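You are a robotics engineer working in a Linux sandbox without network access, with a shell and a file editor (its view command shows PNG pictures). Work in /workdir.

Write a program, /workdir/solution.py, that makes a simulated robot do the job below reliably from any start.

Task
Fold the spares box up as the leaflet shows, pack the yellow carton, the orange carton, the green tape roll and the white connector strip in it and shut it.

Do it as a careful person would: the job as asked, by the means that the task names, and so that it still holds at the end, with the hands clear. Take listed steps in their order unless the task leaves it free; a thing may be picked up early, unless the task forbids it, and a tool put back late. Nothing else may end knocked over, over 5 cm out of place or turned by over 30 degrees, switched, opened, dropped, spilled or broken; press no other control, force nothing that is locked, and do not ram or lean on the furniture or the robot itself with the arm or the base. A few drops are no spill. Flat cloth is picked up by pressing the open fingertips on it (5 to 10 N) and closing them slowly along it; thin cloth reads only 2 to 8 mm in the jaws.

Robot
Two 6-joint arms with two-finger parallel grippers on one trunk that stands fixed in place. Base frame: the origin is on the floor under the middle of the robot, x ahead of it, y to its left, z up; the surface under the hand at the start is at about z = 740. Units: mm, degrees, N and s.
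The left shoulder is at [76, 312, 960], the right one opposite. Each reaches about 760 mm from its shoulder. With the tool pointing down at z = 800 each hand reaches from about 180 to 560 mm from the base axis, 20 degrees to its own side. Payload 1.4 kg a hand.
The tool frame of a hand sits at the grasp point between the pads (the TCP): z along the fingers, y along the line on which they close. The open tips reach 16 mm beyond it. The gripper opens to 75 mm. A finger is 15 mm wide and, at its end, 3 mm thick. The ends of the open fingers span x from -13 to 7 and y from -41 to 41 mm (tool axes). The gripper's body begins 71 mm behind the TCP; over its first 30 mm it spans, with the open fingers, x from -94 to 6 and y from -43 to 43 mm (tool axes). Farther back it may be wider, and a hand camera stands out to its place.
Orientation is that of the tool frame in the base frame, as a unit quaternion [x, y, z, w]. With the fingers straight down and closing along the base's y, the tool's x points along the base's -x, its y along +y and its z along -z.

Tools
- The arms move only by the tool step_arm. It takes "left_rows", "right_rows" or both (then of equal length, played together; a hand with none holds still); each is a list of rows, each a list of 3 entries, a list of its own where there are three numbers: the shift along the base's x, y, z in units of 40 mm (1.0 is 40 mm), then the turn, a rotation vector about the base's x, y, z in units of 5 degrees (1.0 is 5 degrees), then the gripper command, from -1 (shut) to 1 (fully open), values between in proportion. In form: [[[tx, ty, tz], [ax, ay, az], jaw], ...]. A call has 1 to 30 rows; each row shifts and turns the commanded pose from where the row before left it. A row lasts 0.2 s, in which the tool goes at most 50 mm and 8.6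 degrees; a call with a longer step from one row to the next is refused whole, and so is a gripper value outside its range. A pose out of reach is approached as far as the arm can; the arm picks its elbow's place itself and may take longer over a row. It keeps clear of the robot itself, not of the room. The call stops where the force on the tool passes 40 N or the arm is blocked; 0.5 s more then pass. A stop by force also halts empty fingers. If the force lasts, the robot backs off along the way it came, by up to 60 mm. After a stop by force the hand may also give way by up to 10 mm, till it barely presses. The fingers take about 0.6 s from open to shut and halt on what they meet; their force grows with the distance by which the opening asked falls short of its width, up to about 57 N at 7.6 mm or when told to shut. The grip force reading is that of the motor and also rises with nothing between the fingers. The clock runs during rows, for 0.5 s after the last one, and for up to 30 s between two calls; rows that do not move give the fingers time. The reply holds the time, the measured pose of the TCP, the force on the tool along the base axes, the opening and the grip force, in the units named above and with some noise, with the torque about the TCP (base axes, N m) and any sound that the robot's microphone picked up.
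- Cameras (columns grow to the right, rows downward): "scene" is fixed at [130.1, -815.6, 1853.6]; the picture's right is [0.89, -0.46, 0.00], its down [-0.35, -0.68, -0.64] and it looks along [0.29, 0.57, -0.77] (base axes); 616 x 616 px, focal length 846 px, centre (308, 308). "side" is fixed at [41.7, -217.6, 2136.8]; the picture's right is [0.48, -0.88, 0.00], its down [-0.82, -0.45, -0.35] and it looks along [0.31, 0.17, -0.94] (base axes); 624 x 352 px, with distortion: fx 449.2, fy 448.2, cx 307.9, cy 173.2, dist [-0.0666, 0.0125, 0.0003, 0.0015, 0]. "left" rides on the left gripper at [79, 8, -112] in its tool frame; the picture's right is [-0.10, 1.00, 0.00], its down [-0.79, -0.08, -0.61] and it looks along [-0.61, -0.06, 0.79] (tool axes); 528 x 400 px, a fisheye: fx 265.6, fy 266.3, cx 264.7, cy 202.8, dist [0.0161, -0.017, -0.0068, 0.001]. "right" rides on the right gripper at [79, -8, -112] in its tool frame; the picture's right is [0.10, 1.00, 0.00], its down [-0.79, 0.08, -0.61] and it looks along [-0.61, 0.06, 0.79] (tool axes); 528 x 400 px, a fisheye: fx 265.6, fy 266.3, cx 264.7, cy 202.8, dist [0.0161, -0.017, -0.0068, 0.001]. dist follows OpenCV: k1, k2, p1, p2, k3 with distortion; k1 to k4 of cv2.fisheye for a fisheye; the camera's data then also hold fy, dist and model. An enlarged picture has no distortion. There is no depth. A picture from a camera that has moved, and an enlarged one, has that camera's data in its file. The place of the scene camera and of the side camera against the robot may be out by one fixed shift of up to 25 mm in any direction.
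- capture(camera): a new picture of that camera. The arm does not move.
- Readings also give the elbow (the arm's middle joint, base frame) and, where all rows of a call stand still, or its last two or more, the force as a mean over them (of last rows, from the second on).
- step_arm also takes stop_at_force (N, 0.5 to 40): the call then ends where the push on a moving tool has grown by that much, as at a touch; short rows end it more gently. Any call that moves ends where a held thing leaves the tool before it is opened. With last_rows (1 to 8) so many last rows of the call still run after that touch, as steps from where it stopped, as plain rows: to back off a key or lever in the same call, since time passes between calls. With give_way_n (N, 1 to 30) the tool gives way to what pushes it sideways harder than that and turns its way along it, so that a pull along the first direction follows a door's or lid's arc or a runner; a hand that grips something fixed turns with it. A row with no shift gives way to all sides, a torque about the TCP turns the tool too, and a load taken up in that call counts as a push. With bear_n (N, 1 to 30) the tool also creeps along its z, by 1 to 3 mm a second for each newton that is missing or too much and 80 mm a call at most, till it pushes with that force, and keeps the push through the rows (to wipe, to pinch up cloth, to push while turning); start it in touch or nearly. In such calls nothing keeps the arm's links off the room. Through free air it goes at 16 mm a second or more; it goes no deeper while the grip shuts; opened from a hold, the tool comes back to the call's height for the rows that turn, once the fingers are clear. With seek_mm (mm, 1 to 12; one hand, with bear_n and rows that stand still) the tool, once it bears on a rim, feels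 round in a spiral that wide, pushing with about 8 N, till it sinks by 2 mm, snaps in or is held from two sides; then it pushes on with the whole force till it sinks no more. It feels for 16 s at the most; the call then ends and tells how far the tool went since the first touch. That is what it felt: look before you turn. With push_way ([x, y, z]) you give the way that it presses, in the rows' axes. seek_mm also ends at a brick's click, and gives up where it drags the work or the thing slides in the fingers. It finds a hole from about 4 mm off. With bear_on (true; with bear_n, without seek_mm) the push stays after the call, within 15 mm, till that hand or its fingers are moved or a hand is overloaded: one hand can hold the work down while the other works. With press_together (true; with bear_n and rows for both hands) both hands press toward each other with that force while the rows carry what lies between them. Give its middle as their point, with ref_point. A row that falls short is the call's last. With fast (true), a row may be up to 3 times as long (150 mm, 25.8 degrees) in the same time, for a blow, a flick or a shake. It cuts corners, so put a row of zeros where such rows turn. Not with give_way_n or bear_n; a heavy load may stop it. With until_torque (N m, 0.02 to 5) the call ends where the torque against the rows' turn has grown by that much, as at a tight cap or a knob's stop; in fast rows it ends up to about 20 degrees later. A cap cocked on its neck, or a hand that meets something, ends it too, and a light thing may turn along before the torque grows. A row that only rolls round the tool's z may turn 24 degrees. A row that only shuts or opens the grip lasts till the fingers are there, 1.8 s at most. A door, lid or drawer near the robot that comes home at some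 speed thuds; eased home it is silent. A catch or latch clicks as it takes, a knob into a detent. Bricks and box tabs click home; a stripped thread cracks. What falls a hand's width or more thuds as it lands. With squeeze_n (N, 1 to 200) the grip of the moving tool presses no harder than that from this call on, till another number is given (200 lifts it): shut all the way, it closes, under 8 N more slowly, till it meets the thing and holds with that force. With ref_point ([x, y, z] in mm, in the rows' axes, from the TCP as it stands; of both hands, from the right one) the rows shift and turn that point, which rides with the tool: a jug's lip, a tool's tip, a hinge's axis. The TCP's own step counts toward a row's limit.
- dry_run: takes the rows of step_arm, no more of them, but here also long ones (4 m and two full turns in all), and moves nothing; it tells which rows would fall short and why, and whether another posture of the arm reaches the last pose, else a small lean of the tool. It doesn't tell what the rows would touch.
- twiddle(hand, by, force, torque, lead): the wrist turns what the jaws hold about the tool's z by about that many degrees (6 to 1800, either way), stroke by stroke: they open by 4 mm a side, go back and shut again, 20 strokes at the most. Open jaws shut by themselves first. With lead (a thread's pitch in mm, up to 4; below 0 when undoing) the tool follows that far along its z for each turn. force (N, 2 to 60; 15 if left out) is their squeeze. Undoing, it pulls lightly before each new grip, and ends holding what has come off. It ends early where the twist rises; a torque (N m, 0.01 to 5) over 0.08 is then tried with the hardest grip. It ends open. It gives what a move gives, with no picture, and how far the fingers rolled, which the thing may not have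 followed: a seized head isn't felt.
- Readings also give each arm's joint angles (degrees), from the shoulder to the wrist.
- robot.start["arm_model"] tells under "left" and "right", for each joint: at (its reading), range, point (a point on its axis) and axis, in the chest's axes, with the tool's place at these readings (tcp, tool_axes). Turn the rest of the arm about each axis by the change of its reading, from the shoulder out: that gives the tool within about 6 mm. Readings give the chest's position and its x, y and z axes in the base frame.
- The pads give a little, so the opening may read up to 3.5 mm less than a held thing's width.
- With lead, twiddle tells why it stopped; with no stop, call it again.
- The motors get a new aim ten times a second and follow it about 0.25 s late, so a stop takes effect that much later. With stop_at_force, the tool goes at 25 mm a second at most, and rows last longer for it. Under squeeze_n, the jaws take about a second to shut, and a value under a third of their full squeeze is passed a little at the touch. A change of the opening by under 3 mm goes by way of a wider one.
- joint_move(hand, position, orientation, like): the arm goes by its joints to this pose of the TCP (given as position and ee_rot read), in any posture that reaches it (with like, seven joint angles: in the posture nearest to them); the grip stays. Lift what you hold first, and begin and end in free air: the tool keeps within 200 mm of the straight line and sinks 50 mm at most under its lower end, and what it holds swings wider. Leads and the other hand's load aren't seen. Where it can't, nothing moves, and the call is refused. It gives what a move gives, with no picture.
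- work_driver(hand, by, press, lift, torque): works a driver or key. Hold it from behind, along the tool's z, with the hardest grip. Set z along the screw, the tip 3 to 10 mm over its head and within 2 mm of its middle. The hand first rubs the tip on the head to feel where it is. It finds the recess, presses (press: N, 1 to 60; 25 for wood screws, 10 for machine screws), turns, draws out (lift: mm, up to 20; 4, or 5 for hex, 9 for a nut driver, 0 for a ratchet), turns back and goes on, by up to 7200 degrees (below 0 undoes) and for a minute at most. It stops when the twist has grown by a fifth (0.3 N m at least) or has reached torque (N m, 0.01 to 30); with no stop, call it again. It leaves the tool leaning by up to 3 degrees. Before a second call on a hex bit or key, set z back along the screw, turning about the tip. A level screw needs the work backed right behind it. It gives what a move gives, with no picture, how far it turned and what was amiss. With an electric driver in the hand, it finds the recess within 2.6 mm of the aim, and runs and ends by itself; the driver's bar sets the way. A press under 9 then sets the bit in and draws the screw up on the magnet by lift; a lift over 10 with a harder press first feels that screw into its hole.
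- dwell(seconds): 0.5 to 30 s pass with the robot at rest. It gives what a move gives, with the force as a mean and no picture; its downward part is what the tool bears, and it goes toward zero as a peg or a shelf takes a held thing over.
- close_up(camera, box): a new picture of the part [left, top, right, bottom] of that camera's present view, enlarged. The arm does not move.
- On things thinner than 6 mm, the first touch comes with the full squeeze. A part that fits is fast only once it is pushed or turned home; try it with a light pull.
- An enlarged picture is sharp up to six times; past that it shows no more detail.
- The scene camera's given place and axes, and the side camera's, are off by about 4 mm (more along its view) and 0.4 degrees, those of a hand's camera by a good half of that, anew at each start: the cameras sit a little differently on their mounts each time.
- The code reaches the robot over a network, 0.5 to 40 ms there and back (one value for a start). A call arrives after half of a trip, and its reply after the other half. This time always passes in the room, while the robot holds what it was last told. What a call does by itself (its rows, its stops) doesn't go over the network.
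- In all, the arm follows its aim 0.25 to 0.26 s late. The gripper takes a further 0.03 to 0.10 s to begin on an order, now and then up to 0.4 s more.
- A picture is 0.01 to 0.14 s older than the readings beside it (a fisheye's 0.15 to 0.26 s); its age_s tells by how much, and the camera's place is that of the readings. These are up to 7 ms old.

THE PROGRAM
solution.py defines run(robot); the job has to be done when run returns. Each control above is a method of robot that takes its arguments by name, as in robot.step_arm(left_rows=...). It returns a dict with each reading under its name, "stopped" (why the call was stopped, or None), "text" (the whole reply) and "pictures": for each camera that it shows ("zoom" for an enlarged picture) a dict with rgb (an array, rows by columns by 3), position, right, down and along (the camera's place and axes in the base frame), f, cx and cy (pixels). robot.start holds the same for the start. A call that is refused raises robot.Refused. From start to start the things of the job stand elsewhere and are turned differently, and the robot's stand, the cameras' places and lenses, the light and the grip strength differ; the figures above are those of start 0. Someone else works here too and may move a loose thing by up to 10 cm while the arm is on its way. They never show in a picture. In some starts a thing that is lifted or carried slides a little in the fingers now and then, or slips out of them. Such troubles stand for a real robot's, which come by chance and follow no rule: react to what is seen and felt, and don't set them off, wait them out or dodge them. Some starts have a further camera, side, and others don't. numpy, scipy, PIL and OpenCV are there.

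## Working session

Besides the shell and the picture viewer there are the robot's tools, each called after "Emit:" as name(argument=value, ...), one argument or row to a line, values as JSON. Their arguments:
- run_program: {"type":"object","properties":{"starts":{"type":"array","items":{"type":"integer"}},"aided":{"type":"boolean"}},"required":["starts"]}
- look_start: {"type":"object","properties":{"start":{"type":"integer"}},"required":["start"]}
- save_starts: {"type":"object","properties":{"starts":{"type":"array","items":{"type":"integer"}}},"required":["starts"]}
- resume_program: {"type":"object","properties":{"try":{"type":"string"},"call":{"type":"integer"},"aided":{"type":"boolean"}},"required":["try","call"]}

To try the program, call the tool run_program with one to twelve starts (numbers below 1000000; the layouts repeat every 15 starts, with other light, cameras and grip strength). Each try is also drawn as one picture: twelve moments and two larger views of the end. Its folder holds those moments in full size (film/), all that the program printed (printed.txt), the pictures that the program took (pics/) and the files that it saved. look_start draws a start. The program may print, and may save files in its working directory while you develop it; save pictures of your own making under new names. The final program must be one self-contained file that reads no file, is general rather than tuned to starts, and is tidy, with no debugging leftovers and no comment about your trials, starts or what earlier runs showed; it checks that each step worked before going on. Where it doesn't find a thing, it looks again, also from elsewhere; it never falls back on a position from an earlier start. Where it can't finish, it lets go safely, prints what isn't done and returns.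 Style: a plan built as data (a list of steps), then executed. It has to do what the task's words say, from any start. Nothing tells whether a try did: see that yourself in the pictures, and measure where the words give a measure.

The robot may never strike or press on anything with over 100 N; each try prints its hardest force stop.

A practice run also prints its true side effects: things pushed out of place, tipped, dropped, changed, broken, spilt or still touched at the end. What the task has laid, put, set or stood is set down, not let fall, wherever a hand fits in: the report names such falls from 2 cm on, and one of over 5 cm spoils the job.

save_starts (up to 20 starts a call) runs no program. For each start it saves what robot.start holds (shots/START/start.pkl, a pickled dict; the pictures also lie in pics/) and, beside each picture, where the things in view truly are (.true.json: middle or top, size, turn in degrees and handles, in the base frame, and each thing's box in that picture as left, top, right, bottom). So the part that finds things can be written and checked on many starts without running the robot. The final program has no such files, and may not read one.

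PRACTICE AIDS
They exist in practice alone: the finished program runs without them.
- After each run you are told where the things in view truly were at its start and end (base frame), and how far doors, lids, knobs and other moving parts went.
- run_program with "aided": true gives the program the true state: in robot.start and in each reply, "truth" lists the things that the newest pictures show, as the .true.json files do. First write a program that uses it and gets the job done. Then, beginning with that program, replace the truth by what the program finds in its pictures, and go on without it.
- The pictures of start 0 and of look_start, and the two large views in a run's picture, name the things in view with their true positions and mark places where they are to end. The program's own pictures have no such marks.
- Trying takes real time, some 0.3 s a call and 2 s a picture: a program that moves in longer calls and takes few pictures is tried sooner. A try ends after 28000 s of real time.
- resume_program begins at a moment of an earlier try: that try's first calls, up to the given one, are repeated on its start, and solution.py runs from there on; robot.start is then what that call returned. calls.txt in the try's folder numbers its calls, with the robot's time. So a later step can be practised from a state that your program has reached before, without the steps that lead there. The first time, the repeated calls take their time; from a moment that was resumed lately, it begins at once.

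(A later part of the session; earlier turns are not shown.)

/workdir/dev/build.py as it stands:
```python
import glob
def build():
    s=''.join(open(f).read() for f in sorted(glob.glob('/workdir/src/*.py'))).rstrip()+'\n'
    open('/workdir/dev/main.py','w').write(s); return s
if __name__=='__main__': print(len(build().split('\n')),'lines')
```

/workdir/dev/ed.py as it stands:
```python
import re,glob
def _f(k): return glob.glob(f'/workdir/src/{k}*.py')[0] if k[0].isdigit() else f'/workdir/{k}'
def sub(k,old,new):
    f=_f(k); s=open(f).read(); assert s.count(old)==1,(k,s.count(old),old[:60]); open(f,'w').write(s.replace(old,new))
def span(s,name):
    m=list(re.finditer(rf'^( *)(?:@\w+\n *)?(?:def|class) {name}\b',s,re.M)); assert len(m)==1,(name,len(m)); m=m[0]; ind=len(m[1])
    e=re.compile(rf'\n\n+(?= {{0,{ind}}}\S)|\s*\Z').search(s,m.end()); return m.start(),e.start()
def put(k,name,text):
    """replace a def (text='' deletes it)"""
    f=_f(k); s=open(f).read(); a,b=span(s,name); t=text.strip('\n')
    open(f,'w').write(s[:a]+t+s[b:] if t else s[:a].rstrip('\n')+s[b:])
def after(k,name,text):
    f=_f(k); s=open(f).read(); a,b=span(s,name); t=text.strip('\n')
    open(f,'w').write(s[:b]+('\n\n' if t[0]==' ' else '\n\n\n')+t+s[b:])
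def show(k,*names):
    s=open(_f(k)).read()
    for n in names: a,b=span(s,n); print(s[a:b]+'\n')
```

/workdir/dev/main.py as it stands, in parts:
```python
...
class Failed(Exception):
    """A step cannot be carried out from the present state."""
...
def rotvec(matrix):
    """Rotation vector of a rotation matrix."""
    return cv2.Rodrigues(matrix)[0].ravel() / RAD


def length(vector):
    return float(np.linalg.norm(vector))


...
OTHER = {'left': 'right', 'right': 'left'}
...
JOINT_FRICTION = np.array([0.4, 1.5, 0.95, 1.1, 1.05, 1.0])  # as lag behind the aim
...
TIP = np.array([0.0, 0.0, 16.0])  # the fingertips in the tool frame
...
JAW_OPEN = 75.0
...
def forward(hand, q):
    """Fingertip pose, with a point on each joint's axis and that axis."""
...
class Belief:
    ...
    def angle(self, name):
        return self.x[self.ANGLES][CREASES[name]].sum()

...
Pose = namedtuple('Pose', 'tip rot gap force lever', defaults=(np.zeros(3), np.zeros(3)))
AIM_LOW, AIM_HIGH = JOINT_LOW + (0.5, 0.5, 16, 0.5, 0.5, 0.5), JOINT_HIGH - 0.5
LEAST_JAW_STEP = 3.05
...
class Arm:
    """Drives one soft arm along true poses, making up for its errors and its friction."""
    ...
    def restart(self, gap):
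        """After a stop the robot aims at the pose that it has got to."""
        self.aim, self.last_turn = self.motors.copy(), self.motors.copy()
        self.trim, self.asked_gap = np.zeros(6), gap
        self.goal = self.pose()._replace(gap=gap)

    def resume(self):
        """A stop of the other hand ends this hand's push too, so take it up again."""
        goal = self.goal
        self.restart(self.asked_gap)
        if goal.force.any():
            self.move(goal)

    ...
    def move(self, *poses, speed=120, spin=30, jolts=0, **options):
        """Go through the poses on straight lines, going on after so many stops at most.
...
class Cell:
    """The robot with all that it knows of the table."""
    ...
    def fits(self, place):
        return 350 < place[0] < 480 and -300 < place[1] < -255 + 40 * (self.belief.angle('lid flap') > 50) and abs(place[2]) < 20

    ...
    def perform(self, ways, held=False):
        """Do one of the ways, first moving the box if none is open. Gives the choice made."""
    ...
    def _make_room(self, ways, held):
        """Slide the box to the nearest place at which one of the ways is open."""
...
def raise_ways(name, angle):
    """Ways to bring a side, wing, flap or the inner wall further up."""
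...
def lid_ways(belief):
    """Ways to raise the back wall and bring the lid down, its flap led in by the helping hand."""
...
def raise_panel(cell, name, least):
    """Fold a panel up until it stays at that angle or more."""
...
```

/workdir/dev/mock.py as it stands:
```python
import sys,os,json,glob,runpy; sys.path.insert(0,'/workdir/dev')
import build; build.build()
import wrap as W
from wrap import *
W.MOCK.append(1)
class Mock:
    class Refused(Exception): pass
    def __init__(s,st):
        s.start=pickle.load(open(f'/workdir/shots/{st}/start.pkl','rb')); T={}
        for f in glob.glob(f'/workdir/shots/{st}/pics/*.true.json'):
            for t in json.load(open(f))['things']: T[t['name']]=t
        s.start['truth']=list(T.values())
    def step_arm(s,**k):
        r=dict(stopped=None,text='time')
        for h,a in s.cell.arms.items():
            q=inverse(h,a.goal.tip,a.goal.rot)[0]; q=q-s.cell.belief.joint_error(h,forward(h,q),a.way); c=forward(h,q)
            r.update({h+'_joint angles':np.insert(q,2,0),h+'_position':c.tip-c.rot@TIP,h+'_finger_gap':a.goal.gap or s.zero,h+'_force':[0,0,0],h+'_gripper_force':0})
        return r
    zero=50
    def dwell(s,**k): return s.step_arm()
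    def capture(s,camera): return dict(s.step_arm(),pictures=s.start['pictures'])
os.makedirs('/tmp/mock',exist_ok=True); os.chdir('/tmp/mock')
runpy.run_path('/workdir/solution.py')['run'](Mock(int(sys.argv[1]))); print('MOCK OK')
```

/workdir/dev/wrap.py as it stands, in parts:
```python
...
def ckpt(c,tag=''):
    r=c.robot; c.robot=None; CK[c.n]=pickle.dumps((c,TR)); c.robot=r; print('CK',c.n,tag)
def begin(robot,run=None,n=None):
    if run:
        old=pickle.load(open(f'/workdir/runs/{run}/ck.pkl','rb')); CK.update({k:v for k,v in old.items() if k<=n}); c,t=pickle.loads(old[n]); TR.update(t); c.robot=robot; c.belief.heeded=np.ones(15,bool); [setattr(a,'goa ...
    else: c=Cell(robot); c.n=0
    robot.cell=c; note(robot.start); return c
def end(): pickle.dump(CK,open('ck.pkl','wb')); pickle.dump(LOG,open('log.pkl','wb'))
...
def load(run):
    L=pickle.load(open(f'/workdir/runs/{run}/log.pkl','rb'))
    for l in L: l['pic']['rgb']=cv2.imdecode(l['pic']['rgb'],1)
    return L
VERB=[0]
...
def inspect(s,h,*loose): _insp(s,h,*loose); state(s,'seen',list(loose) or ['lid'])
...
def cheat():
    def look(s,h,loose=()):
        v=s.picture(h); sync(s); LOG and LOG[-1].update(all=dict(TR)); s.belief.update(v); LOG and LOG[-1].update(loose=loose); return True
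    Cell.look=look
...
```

Emit:
resume_program(
  try="070_start14",
  call=308,
  aided=true,
)

```text
start 14: the program crashed; ended at 698 s after 12 calls; force stops 1, the hardest at 40 N; side effects: sb box lid is still touched; picture: runs/071_start14/film.png
truly, at the start (base frame, mm): spares box middle [443.0, -263.0, 741.0], turned -14.0 degrees; yellow carton middle [357.0, 113.0, 749.0], turned 131.0 degrees; spares box inside top [443.0, -261.0, 743.0], turned -14.0 degrees; orange carton middle [723.0, 91.0, 749.0], turned -16.0 degrees; green tape roll middle [465.0, 114.0, 749.0], turned 155.0 degrees; white connector strip middle [542.0, 188.0, 748.0], turned -163.0 degrees; brass thumb nut middle [355.0, 515.0, 747.0], turned -90.0 degrees; spares box left side middle [335.0, -236.0, 741.0], turned to 0.0 degrees (shut 90.0, open 0.0); rusty burr middle [355.0, 425.0, 755.0], turned -90.0 degrees; ring burr middle [355.0, 590.0, 752.0], turned -90.0 degrees; coffee grinder middle [495.0, 515.0, 808.0], turned -90.0 degrees; spares box left back ear middle [361.0, -134.0, 741.0], turned to 0.0 degrees (shut 90.0, open 0.0); spares box back wall middle [468.0, -160.0, 741.0], turned to -0.0 degrees (shut 90.0, open 0.0); spares box left front ear middle [309.0, -341.0, 741.0], turned to -0.0 degrees (shut 90.0, open 0.0); spares box front wall middle [417.0, -366.0, 741.0], turned to -0.0 degrees (shut 90.0, open 0.0); new burr middle [400.0, 355.0, 755.0], turned -90.0 degrees
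truly, at the end (base frame, mm): spares box middle [449.0, -273.0, 742.0], turned 9.0 degrees; yellow carton middle [357.0, 113.0, 749.0], turned 131.0 degrees; spares box inside top [448.0, -271.0, 743.0], turned 9.0 degrees; orange carton middle [723.0, 91.0, 749.0], turned -16.0 degrees; green tape roll middle [465.0, 114.0, 749.0], turned 155.0 degrees; white connector strip middle [542.0, 188.0, 748.0], turned -163.0 degrees; spares box right lid wing middle [516.0, -51.0, 742.0], turned to 0.5 degrees (shut 90.0, open 0.0); spares box lid middle [418.0, -69.0, 741.0], turned to 0.1 degrees (shut 90.0, open 0.0); spares box right back ear middle [496.0, -182.0, 766.0], turned to 78.9 degrees (shut 90.0, open 0.0); spares box back wall middle [433.0, -169.0, 742.0], turned to -0.1 degrees (shut 90.0, open 0.0); spares box lid flap middle [403.0, 26.0, 742.0], turned to 0.5 degrees (shut 90.0, open 0.0); spares box left back ear middle [377.0, -202.0, 766.0], turned to 82.7 degrees (shut 90.0, open 0.0); spares box left lid wing middle [318.0, -81.0, 742.0], turned to 0.3 degrees (shut 90.0, open 0.0); spares box right side middle [535.0, -260.0, 766.0], turned to 88.8 degrees (shut 90.0, open 0.0); rusty burr middle [355.0, 425.0, 755.0], turned -90.0 degrees; new burr middle [400.0, 355.0, 755.0], turned -90.0 degrees
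truly, parts that move: spares box left side turns from 90 (shut) to 0 (open) degrees: 0 at the start, 0 to 88.8 on the way, 88.6 at the end; spares box left back ear turns from 90 (shut) to 0 (open) degrees: 0 at the start, 0 to 82.7 on the way, 82.7 at the end; spares box back wall turns from 90 (shut) to 0 (open) degrees: -0 at the start, -0.8 to 0.2 on the way, -0.1 at the end; spares box left front ear turns from 90 (shut) to 0 (open) degrees: -0 at the start, -0 to 89.6 on the way, 89.6 at the end; spares box front wall turns from 90 (shut) to 0 (open) degrees: -0 at the start, -0 to 89.5 on the way, 89.5 at the end; spares box lid turns from 90 (shut) to 0 (open) degrees: -0.2 at the start, -0.2 to 0.2 on the way, 0.1 at the end; spares box left lid wing turns from 90 (shut) to 0 (open) degrees: 0.3 at the start, 0.3 to 0.3 on the way, 0.3 at the end; spares box lid flap turns from 90 (shut) to 0 (open) degrees: 0.5 at the start, 0.5 to 0.5 on the way, 0.5 at the end
   !! 316  ["right hand out of reach, approached as far as the arm can: row 1 (row 1: the arm can't take that pose from this posture; short by 0.0 mm and 3.0 degrees)"]
316   r g44 ls89 | g2 ls89 | g10 ls89
318 seen 449,-276,8 /448,-274,9 t0 ls=89/89 [ 81. 119.]
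   !! 320 row 6 (right): force 40 N  
Traceback (most recent call last):
  File "solution.py", line 8, in run
    raise_panel(c,n,72); ckpt(c)
    ~~~~~~~~~~~^^^^^^^^
  File "/workdir/dev/main.py", line 1343, in raise_panel
    hand = cell.perform(raise_ways(name, angle)).hand
           ~~~~~~~~~~~~^^^^^^^^^^^^^^^^^^^^^^^^^
  File "/workdir/dev/main.py", line 1003, in perform
    elif self.approach(choice):
         ~~~~~~~~~~~~~^^^^^^^^
  File "/workdir/dev/wrap.py", line 78, in approach
    s.watch=[n for n in ch.way.touches if n==ch.way.touches[0] or 'ear' not in n and 'side' not in n or VERB[0]>1 and n=='left front ear']; s.watch=s.watch+['wall top','front wall']*(s.watch==['inner wall']); r=_appr(s,ch); return r
                                                                                                                                                                                                                   ~~~~~^^^^^^
  File "/workdir/dev/main.py", line 981, in approach
    user.travel(placed(pose, place))
    ~~~~~~~~~~~^^^^^^^^^^^^^^^^^^^^^
  File "/workdir/dev/main.py", line 791, in travel
    raise Failed(f'the {self.hand} hand was stopped on its way')
main.Failed: the right hand was stopped on its way
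```

```bash
cd /workdir; cat > solution.py <<'E'
import sys
sys.path.insert(0,'/workdir/dev')
from wrap import *
def run(robot):
  c=begin(robot,'068_start14',308); B=c.belief; cheat()
  _p=Arm._play
  def play(a,aims,o):
    r=_p(a,aims,o); print(c.n,a.hand[0],a.aim,a.motors+a.way*JOINT_FRICTION-a.aim,c.last.get('time_s'),len(aims)); 
    if 'reach' in c.last['text']: print([l for l in c.last['text'].split('\n') if 'reach' in l],c.last['stopped'])
    return r
  Arm._play=play
  try:
    c._make_room(raise_ways('right lid wing',0),False)
  finally: end()
E
python3 dev/mock.py 14 | tail -1; python3 - <<'E'
import pickle
s=pickle.load(open('/workdir/shots/14/start.pkl','rb'))
m=s['arm_model']['right']; print([ (j['range']) for j in (m['joints'] if 'joints' in m else m.values()) if isinstance(j,dict)])
E
```

```text
MOCK OK
[]
```

Emit:
resume_program(
  try="070_start14",
  call=308,
  aided=true,
)

```text
start 14: the program ran to its end; ended at 688 s after 10 calls; force stops 0; side effects: none; picture: runs/072_start14/film.png
truly, at the start (base frame, mm): spares box middle [443.0, -263.0, 741.0], turned -14.0 degrees; yellow carton middle [357.0, 113.0, 749.0], turned 131.0 degrees; spares box inside top [443.0, -261.0, 743.0], turned -14.0 degrees; orange carton middle [723.0, 91.0, 749.0], turned -16.0 degrees; green tape roll middle [465.0, 114.0, 749.0], turned 155.0 degrees; white connector strip middle [542.0, 188.0, 748.0], turned -163.0 degrees; brass thumb nut middle [355.0, 515.0, 747.0], turned -90.0 degrees; spares box left side middle [335.0, -236.0, 741.0], turned to 0.0 degrees (shut 90.0, open 0.0); rusty burr middle [355.0, 425.0, 755.0], turned -90.0 degrees; ring burr middle [355.0, 590.0, 752.0], turned -90.0 degrees; coffee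 grinder middle [495.0, 515.0, 808.0], turned -90.0 degrees; spares box left back ear middle [361.0, -134.0, 741.0], turned to 0.0 degrees (shut 90.0, open 0.0); spares box back wall middle [468.0, -160.0, 741.0], turned to -0.0 degrees (shut 90.0, open 0.0); spares box left front ear middle [309.0, -341.0, 741.0], turned to -0.0 degrees (shut 90.0, open 0.0); spares box front wall middle [417.0, -366.0, 741.0], turned to -0.0 degrees (shut 90.0, open 0.0); new burr middle [400.0, 355.0, 755.0], turned -90.0 degrees
truly, at the end (base frame, mm): spares box middle [447.0, -273.0, 742.0], turned 9.0 degrees; yellow carton middle [357.0, 113.0, 749.0], turned 131.0 degrees; spares box inside top [447.0, -271.0, 743.0], turned 9.0 degrees; orange carton middle [723.0, 91.0, 749.0], turned -16.0 degrees; green tape roll middle [465.0, 114.0, 749.0], turned 155.0 degrees; white connector strip middle [542.0, 188.0, 748.0], turned -163.0 degrees; spares box left side middle [361.0, -286.0, 766.0], turned to 88.7 degrees (shut 90.0, open 0.0); spares box left back ear middle [375.0, -202.0, 766.0], turned to 82.7 degrees (shut 90.0, open 0.0); spares box left front ear middle [402.0, -359.0, 766.0], turned to 89.6 degrees (shut 90.0, open 0.0); spares box wall top middle [459.0, -351.0, 790.0], turned to 78.2 degrees (shut 90.0, open 0.0); spares box inner wall middle [459.0, -347.0, 767.0], turned to 100.7 degrees (shut 90.0, open 0.0); spares box front wall middle [460.0, -354.0, 766.0], turned to 89.5 degrees (shut 90.0, open 0.0); spares box back wall middle [431.0, -168.0, 742.0], turned to -0.2 degrees (shut 90.0, open 0.0); spares box right back ear middle [494.0, -181.0, 766.0], turned to 78.9 degrees (shut 90.0, open 0.0); spares box right side middle [533.0, -259.0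, 766.0], turned to 88.8 degrees (shut 90.0, open 0.0); spares box left lid wing middle [316.0, -82.0, 742.0], turned to 0.3 degrees (shut 90.0, open 0.0)
truly, parts that move: spares box left side turns from 90 (shut) to 0 (open) degrees: 0 at the start, 0 to 88.8 on the way, 88.7 at the end; spares box left back ear turns from 90 (shut) to 0 (open) degrees: 0 at the start, 0 to 82.7 on the way, 82.7 at the end; spares box back wall turns from 90 (shut) to 0 (open) degrees: -0 at the start, -0.3 to 0.2 on the way, -0.2 at the end; spares box left front ear turns from 90 (shut) to 0 (open) degrees: -0 at the start, -0 to 89.6 on the way, 89.6 at the end; spares box front wall turns from 90 (shut) to 0 (open) degrees: -0 at the start, -0 to 89.5 on the way, 89.5 at the end; spares box lid turns from 90 (shut) to 0 (open) degrees: -0.2 at the start, -0.2 to 0 on the way, 0 at the end; spares box left lid wing turns from 90 (shut) to 0 (open) degrees: 0.3 at the start, 0.3 to 0.3 on the way, 0.3 at the end; spares box lid flap turns from 90 (shut) to 0 (open) degrees: 0.5 at the start, 0.5 to 0.5 on the way, 0.5 at the end
309 r [ -8.1   1.5 105.3  74.4  92.5  -8.6] [ 0.1 -0.5 -0.2  0.4  0.4  0. ] 669.1 9
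310 l [36.8 70.9 35.8 58.4 84.9 84.9] [ 0.   0.8  0.4 -0.   0.2  0.8] 671.1 5
311 l [ -8.8   2.1 105.3  74.2  91.6 -10.2] [ 0.2 -0.6  0.5 -0.1  0.3  0.3] 675.6 19
312 r [ 17.3  25.9 113.5  40.5  93.3 -57.8] [ 0.3  0.4  0.4  0.4 -0.  -0.1] 680.3 20
314 r [ 15.5  31.8 115.3  32.7  93.3 -59.1] [ 0.   0.   0.3  0.2  0.1 -0.3] 682.2 5
315 r [ 10.8  20.4 128.4  27.5  90.2 -87.8] [ 0.1  0.2  0.2  0.4 -0.   0.2] 685.7 14
   !! 316  ["right hand out of reach, approached as far as the arm can: row 1 (row 1: the arm can't take that pose from this posture; short by 0.0 mm and 3.0 degrees)"]
316 r [ 10.8  14.2 123.7  39.6  90.2 -87.8] [ 0.2  6.5  3.  -9.5  0.1  0. ] 687.0 4
["right hand out of reach, approached as far as the arm can: row 1 (row 1: the arm can't take that pose from this posture; short by 0.0 mm and 3.0 degrees)"] None
316   r g43 ls89 | g2 ls89 | g10 ls89
317 r [ 12.5  10.4 118.8  49.7  90.1 -84.3] [ 0.6  6.8  3.  -8.9  0.1  1.4] 688.3 3
318 seen 449,-275,9 /447,-273,9 t0 ls=89/89 [ 73. 113.]
```

```bash
cd /workdir; cat > solution.py <<'E'
import sys
sys.path.insert(0,'/workdir/dev')
from wrap import *
def run(robot):
  c=begin(robot,'068_start14',308); B=c.belief; cheat()
  _c=Cell.call
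  def call(s,name,**k):
    if s.n==315 and not MOCK:
        print(np.array([r[0]+r[1]+[r[2]] for r in k['right_rows']])*10)
        for rows in (k['right_rows'],[[[0,0,0],[0,0,0],-1]],[[[0,0,0],[0,0,0],0]],[[[0,0,.1],[0,0,0],0]],[[[0,0,0],[0,0,1],-1]]*9,[[[0,0,0],[0,0,-1],-1]]*9):
            print(robot.dry_run(right_rows=rows)['text'][-330:].replace('\n',' | '))
        r=_c(s,name,**k); print(r['text'][:100]); raise Failed('x')
    return _c(s,name,**k)
  Cell.call=call
  try:
    c._make_room(raise_ways('right lid wing',0),False)
  except Failed: pass
E
python3 dev/mock.py 14 | tail -1
```

```text
MOCK OK
```

Emit:
resume_program(
  try="070_start14",
  call=308,
  aided=true,
)

```text
start 14: the program ran to its end; ended at 688 s after 14 calls; force stops 0; side effects: none; picture: runs/073_start14/film.png
truly, at the start (base frame, mm): spares box middle [443.0, -263.0, 741.0], turned -14.0 degrees; yellow carton middle [357.0, 113.0, 749.0], turned 131.0 degrees; spares box inside top [443.0, -261.0, 743.0], turned -14.0 degrees; orange carton middle [723.0, 91.0, 749.0], turned -16.0 degrees; green tape roll middle [465.0, 114.0, 749.0], turned 155.0 degrees; white connector strip middle [542.0, 188.0, 748.0], turned -163.0 degrees; brass thumb nut middle [355.0, 515.0, 747.0], turned -90.0 degrees; spares box left side middle [335.0, -236.0, 741.0], turned to 0.0 degrees (shut 90.0, open 0.0); rusty burr middle [355.0, 425.0, 755.0], turned -90.0 degrees; ring burr middle [355.0, 590.0, 752.0], turned -90.0 degrees; coffee grinder middle [495.0, 515.0, 808.0], turned -90.0 degrees; spares box left back ear middle [361.0, -134.0, 741.0], turned to 0.0 degrees (shut 90.0, open 0.0); spares box back wall middle [468.0, -160.0, 741.0], turned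 to -0.0 degrees (shut 90.0, open 0.0); spares box left front ear middle [309.0, -341.0, 741.0], turned to -0.0 degrees (shut 90.0, open 0.0); spares box front wall middle [417.0, -366.0, 741.0], turned to -0.0 degrees (shut 90.0, open 0.0); new burr middle [400.0, 355.0, 755.0], turned -90.0 degrees
truly, at the end (base frame, mm): spares box middle [447.0, -273.0, 742.0], turned 9.0 degrees; yellow carton middle [357.0, 113.0, 749.0], turned 131.0 degrees; spares box inside top [447.0, -271.0, 743.0], turned 9.0 degrees; orange carton middle [723.0, 91.0, 749.0], turned -16.0 degrees; green tape roll middle [465.0, 114.0, 749.0], turned 155.0 degrees; white connector strip middle [542.0, 188.0, 748.0], turned -163.0 degrees; spares box left side middle [361.0, -287.0, 766.0], turned to 88.7 degrees (shut 90.0, open 0.0); spares box left front ear middle [402.0, -360.0, 766.0], turned to 89.6 degrees (shut 90.0, open 0.0); spares box left back ear middle [375.0, -202.0, 766.0], turned to 82.7 degrees (shut 90.0, open 0.0); spares box inner wall middle [459.0, -347.0, 767.0], turned to 100.7 degrees (shut 90.0, open 0.0); spares box wall top middle [459.0, -351.0, 790.0], turned to 78.2 degrees (shut 90.0, open 0.0); spares box front wall middle [460.0, -354.0, 766.0], turned to 89.5 degrees (shut 90.0, open 0.0); spares box back wall middle [431.0, -169.0, 742.0], turned to -0.2 degrees (shut 90.0, open 0.0); spares box right back ear middle [494.0, -181.0, 766.0], turned to 78.9 degrees (shut 90.0, open 0.0); spares box right side middle [533.0, -260.0, 766.0], turned to 88.8 degrees (shut 90.0, open 0.0); spares box left lid wing middle [315.0, -82.0, 742.0], turned to 0.3 degrees (shut 90.0, open 0.0)
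truly, parts that move: spares box left side turns from 90 (shut) to 0 (open) degrees: 0 at the start, 0 to 88.8 on the way, 88.7 at the end; spares box left back ear turns from 90 (shut) to 0 (open) degrees: 0 at the start, 0 to 82.7 on the way, 82.7 at the end; spares box back wall turns from 90 (shut) to 0 (open) degrees: -0 at the start, -0.6 to 0.2 on the way, -0.2 at the end; spares box left front ear turns from 90 (shut) to 0 (open) degrees: -0 at the start, -0 to 89.6 on the way, 89.6 at the end; spares box front wall turns from 90 (shut) to 0 (open) degrees: -0 at the start, -0 to 89.5 on the way, 89.5 at the end; spares box lid turns from 90 (shut) to 0 (open) degrees: -0.2 at the start, -0.2 to 0 on the way, 0 at the end; spares box left lid wing turns from 90 (shut) to 0 (open) degrees: 0.3 at the start, 0.3 to 0.3 on the way, 0.3 at the end; spares box lid flap turns from 90 (shut) to 0 (open) degrees: 0.5 at the start, 0.5 to 0.5 on the way, 0.5 at the end
[[ 0.   0.   0.   0.   0.   0.  -7.3]
 [ 0.   0.   0.   0.   0.   0.   1.7]
 [-0.1 -0.   6.4 -0.4  2.3  0.   1.7]
 [-0.4 -0.1  4.9 -0.   0.   0.   1.7]
 [ 0.   0.   0.   0.   0.   0.   1.7]]
every row is in reach
every row is in reach
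every row is in reach
every row is in reach
right hand would fall short: row 7, 8, 9 (row 7: joint 6 at its end (1 is at the shoulder); short by 2.0 mm and 5.0 degrees; no clear posture reaches the last pose from here; it does with the tool turned by [-30.0, -4.0, -1.0] degrees about the base axes)
every row is in reach
   !! 316  ["right hand out of reach, approached as far as the arm can: row 1 (row 1: the arm can't take that pose from this posture; short by 0.0 mm and 3.0 degrees)"]
time_s: 687.7
left_position: [293.1, 343.8, 965.6]
left_ee_rot: [0.005, 1.0, 0.006, -0.01]
left_forc
```

```bash
cd /workdir/dev; python3 - <<'E'
from ed import *
put('50','_play','''
    def _rows(self, aims):
        """Rows that lead through (motor aim, gap) pairs, each with where it leaves the arm."""
        before, asked = self.aim, self.asked_gap
        for number, (aim, gap) in enumerate(aims + aims[-1:]):
            aim = np.clip(aim, AIM_LOW, AIM_HIGH)
            if abs(gap - asked) > LEAST_JAW_STEP or gap in (0, JAW_OPEN):
                asked = gap
            start, end = forward(self.hand, before), forward(self.hand, aim)
            count = 1 + int(max(length(end.tip - start.tip) / 44,
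                                length(rotvec(end.rot @ start.rot.T)) / 8))
            for q in np.linspace(before, aim, count + 1)[1:]:
                end = forward(self.hand, q)
                shift = end.tip - start.tip - (end.rot - start.rot) @ TIP
                entries = [(shift / 40).tolist(), (rotvec(end.rot @ start.rot.T) / 5).tolist(),
                           float(np.clip(2 * asked / JAW_OPEN - 1, -1, 1))]
                yield Row(entries, q, asked, min(number, len(aims) - 1))
                start = end
            before = aim

    def _play(self, aims, options):
        """Send (motor aim, gap) pairs to the robot. Gives how many were done before any stop."""
        rows = list(self._rows(aims))
        while rows:
            sent = [row.entries for row in rows[:30]]
            reply = self.cell.call('step_arm', **{f'{self.hand}_rows': sent}, **options)
            cut = (re.search(r'row (\\d+)', reply['stopped'] or '')
                   or re.search(r'as the arm can: row (\\d+)', reply['text']))
            count = min(int(cut[1]), len(sent)) if cut else len(sent)
            _, self.aim, self.asked_gap, done = rows[count - 1]
            if reply['stopped']:
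                self.restart(self.asked_gap)
                self.cell.arms[OTHER[self.hand]].resume()
                return done
            rows = rows[count:]
        return len(aims)
''')
sub('50',"AIM_LOW, AIM_HIGH = ","Row = namedtuple('Row', 'entries aim gap number')\nAIM_LOW, AIM_HIGH = ")
sub('50',"""            raise Failed(f'the {self.hand} hand was stopped on its way')
""","""            raise Failed(f'the {self.hand} hand was stopped on its way')
        true_aim = self.motors + self.way * JOINT_FRICTION
        if abs(true_aim - self.aim).max() > 2:
            self.aim = true_aim
            self.move(pose)
""")
E
cd ..; cat > solution.py <<'E'
import sys
sys.path.insert(0,'/workdir/dev')
from wrap import *
def run(robot):
  c=begin(robot,'068_start14',308); B=c.belief; cheat()
  try:
    for n in ('right lid wing','left lid wing','lid flap'):
        raise_panel(c,n,72); ckpt(c)
    VERB[:]=[170]
    c.perform(lid_ways(B)); print(c.clicks)
    c.inspect('right'); ckpt(c)
  finally: end()
E
cd dev; python3 - <<'E'
from ed import *
sub('60',"-255 + 40 * (self.belief.angle('lid flap') > 50)","-255 + 160 * (self.belief.angle('lid flap') > 50)")
E
cd ..; python3 dev/mock.py 14 | grep -E "seen|OK|Fail" | tail -4 | cut -c1-50
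```

```text
405 seen 444,-273,7 /443,-263,-14 t0 lf=13/? [108.
418 seen 444,-273,7 /443,-263,-14 t0 lf=44/? [108.
427 seen 444,-273,7 /443,-263,-14 t0 lf=80/? [108.
434 seen 364,-173,7 /443,-263,-14 t0 ls=89/0 [108.Traceback (most recent call last):
  File "/workdir/dev/mock.py", line 23, in <module>
    runpy.run_path('/workdir/solution.py')['run'](Mock(int(sys.argv[1]))); print('MOCK OK')
    ~~~~~~~~~~~~~~~~~~~~~~~~~~~~~~~~~~~~~~~~~~~~~^^^^^^^^^^^^^^^^^^^^^^^^
  File "/workdir/solution.py", line 11, in run
    c.inspect('right'); ckpt(c)
    ~~~~~~~~~^^^^^^^^^
  File "/workdir/dev/wrap.py", line 81, in inspect
    def inspect(s,h,*loose): _insp(s,h,*loose); state(s,'seen',list(loose) or ['lid'])
                             ~~~~~^^^^^^^^^^^^
  File "/workdir/dev/main.py", line 878, in inspect
    raise Failed('the box is not to be seen')
main.Failed: the box is not to be seen
```

```bash
cd /workdir; sed -i "s/    c.inspect('right'); ckpt(c)/    B.expect_angle('back wall',90,5); B.expect_angle('lid',50,5); c.arms['left'].park(); c.inspect('right'); state(c); ckpt(c)/" solution.py; python3 dev/mock.py 14 | tail -1
```

```text
MOCK OK
```

Emit:
resume_program(
  try="070_start14",
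  call=308,
  aided=true,
)

```text
start 14: the program ran to its end; ended at 1211 s after 258 calls; force stops 1, the hardest at 40 N; side effects: none; picture: runs/074_start14/film.png
truly, at the start (base frame, mm): spares box middle [443.0, -263.0, 741.0], turned -14.0 degrees; yellow carton middle [357.0, 113.0, 749.0], turned 131.0 degrees; spares box inside top [443.0, -261.0, 743.0], turned -14.0 degrees; orange carton middle [723.0, 91.0, 749.0], turned -16.0 degrees; green tape roll middle [465.0, 114.0, 749.0], turned 155.0 degrees; white connector strip middle [542.0, 188.0, 748.0], turned -163.0 degrees; brass thumb nut middle [355.0, 515.0, 747.0], turned -90.0 degrees; spares box left side middle [335.0, -236.0, 741.0], turned to 0.0 degrees (shut 90.0, open 0.0); rusty burr middle [355.0, 425.0, 755.0], turned -90.0 degrees; ring burr middle [355.0, 590.0, 752.0], turned -90.0 degrees; coffee grinder middle [495.0, 515.0, 808.0], turned -90.0 degrees; spares box left back ear middle [361.0, -134.0, 741.0], turned to 0.0 degrees (shut 90.0, open 0.0); spares box back wall middle [468.0, -160.0, 741.0], turned to -0.0 degrees (shut 90.0, open 0.0); spares box left front ear middle [309.0, -341.0, 741.0], turned to -0.0 degrees (shut 90.0, open 0.0); spares box front wall middle [417.0, -366.0, 741.0], turned to -0.0 degrees (shut 90.0, open 0.0); new burr middle [400.0, 355.0, 755.0], turned -90.0 degrees
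truly, at the end (base frame, mm): spares box middle [390.0, -110.0, 741.0], turned 13.0 degrees; yellow carton middle [331.0, 195.0, 749.0], turned 103.0 degrees; spares box inside top [390.0, -109.0, 743.0], turned 13.0 degrees; orange carton middle [723.0, 91.0, 749.0], turned -16.0 degrees; green tape roll middle [466.0, 116.0, 749.0], turned 152.0 degrees; white connector strip middle [542.0, 188.0, 748.0], turned -163.0 degrees; spares box wall top middle [408.0, -187.0, 790.0], turned to 75.3 degrees (shut 90.0, open 0.0); spares box inner wall middle [407.0, -183.0, 768.0], turned to 103.6 degrees (shut 90.0, open 0.0); spares box front wall middle [408.0, -190.0, 766.0], turned to 89.6 degrees (shut 90.0, open 0.0); spares box left side middle [306.0, -130.0, 766.0], turned to 89.3 degrees (shut 90.0, open 0.0); spares box right side middle [475.0, -91.0, 766.0], turned to 88.6 degrees (shut 90.0, open 0.0); spares box left front ear middle [352.0, -200.0, 766.0], turned to 89.6 degrees (shut 90.0, open 0.0); spares box left back ear middle [313.0, -44.0, 766.0], turned to 82.2 degrees (shut 90.0, open 0.0); spares box right front ear middle [464.0, -174.0, 766.0], turned to 89.6 degrees (shut 90.0, open 0.0); spares box right back ear middle [431.0, -15.0, 766.0], turned to 79.0 degrees (shut 90.0, open 0.0); rusty burr middle [355.0, 425.0, 755.0], turned -90.0 degrees
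truly, parts that move: spares box left side turns from 90 (shut) to 0 (open) degrees: 0 at the start, 0 to 89.7 on the way, 89.3 at the end; spares box left back ear turns from 90 (shut) to 0 (open) degrees: 0 at the start, 0 to 82.7 on the way, 82.2 at the end; spares box back wall turns from 90 (shut) to 0 (open) degrees: -0 at the start, -0.6 to 5.7 on the way, 4 at the end; spares box left front ear turns from 90 (shut) to 0 (open) degrees: -0 at the start, -0 to 90 on the way, 89.6 at the end; spares box front wall turns from 90 (shut) to 0 (open) degrees: -0 at the start, -0 to 90.5 on the way, 89.6 at the end; spares box lid turns from 90 (shut) to 0 (open) degrees: -0.2 at the start, -2.8 to 13.9 on the way, -2.8 at the end; spares box left lid wing turns from 90 (shut) to 0 (open) degrees: 0.3 at the start, 0.3 to 136.4 on the way, 81 at the end; spares box lid flap turns from 90 (shut) to 0 (open) degrees: 0.5 at the start, 0.5 to 151.8 on the way, 117 at the end
132.]
355   r g43 rlw8 | g35 rlw70 | g54 rlw39
357 seen 451,-267,8 /451,-269,9 t0 rlw=39/39 [117. 135.]
371   r g34 rlw40 | g19 rlw117 | g54 rlw66
373 seen 457,-263,8 /457,-266,9 t0 rlw=65/66 [143. 155.]
383   r g3 rlw89 | g3 rlw151 | g40 rlw90
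385 seen 461,-260,8 /459,-263,9 t0 rlw=90/90 [139. 154.]
CK 385 
400   r g44 llw2 | g37 llw37 | g54 llw17
402 seen 463,-263,8 /461,-263,8 t0 llw=17/17 [120. 130.]
416   r g42 llw19 | g34 llw56 | g55 llw30
418 seen 465,-263,7 /463,-262,8 t0 llw=30/30 [118. 128.]
430   r g38 llw31 | g31 llw63 | g54 llw36
432 seen 468,-264,6 /467,-261,7 t0 llw=36/36 [117. 129.]
444   r g36 llw38 | g21 llw84 | g54 llw48
446 seen 469,-264,5 /468,-261,6 t0 llw=47/48 [118. 133.]
451   r g44 ls89 | g2 ls90 | g44 ls90
453 seen 465,-261,13 /463,-262,14 t0 ls=90/90 [55. 82.]
464   l g2 llw52 | g2 llw136 | g40 llw81
466 seen 463,-265,14 /464,-260,14 t0 llw=81/81 [123. 132.]
CK 466 
481   r g42 lf2 | g36 lf62 | g54 lf34
483 seen 463,-260,13 /464,-261,13 t0 lf=33/34 [144. 166.]
493   r g2 lf69 | g2 lf152 | g40 lf91
495 seen 469,-257,14 /468,-259,14 t0 lf=91/91 [115. 155.]
CK 495 
503   r g44/0N(-4,0,-5) ls90 | g2/60N(-3,-1,-5) ls90 | g44/0N(2,2,-1) ls90
   NOFIT 505 [ 33. 106.]
505 seen 389,-107,14 /390,-112,13 t0 ls=90/90 [ 33. 106.]
   NOFIT 510 [ 44. 136.]
   !! 551 row 3 (left): the arm was blocked (hand on something outside) 
562   l g9/0N(-4,-3,-5) l-0 lf91 llw81 fw90 wt77 iw103 lfe90 | g2/60N(0,-4,3) l-0 lf84 rlw90 llw81 fw90 wt77 iw103 lfe90 | g2/60N(1,0,-2) l13 lf77 rlw90 llw81 fw90 wt77 iw103 lfe90 | g40/0N(0,1,-1) l-2 lf80 llw81 fw90 wt77 iw104 lfe90 | g40/0N(-3,1,-4) l-2 lf80 fw90 wt77 iw104 lfe90 | g0/46N(-12,5,-4) l-3 lf117 rlw90 llw81 fw90 wt77 iw104 lfe90 | g0/46N(-1,2,-3) bw6 fw90 wt77 iw104 lfe90 | g0/46N(-2,3,-2) bw6 fw90 wt77 iw104 lfe90 | g16/46N(-1,-3,-5) bw6 fw90 wt75 iw104 lfe90 | g0/46N(-1,3,-2) bw6 fw90 wt75 iw104 lfe90 | g0/46N(-1,2,-2) bw6 fw90 wt75 iw104 lfe90 | g0/46N(-1,2,-2) bw6 fw90 wt75 iw104 lfe90 | g0/46N(0,2,-2) bw6 fw90 wt75 iw104 lfe90 | g0/46N(-1,3,-2) bw6 fw90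 wt75 iw104 lfe90 | g0/46N(-1,2,-1) bw6 fw90 wt75 iw104 lfe90 | g15/46N(-2,1,-6) bw3 fw90 wt75 iw104 lfe90 | g0/46N(5,20,-45) bw4 fw90 wt75 iw104 lfe90 | g0/46N(-1,7,-12) bw4 fw90 wt75 iw104 lfe90
1
   NOFIT 566 [ 3. 27.]
566 seen 393,-112,13 /390,-110,13 t0 l=50/? [ 3. 27.]
566  393,-112,13 /390,-110,13 t0 fw=90/90 wt=75/75 iw=179/104 bw=90/? l=50/? lf=91/? rs=89/89 rfe=90/90 rbe=79/79 rlw=90/? ls=89/89 lfe=90/90 lbe=82/82 llw=81/? [ 3. 27.]
CK 566
```

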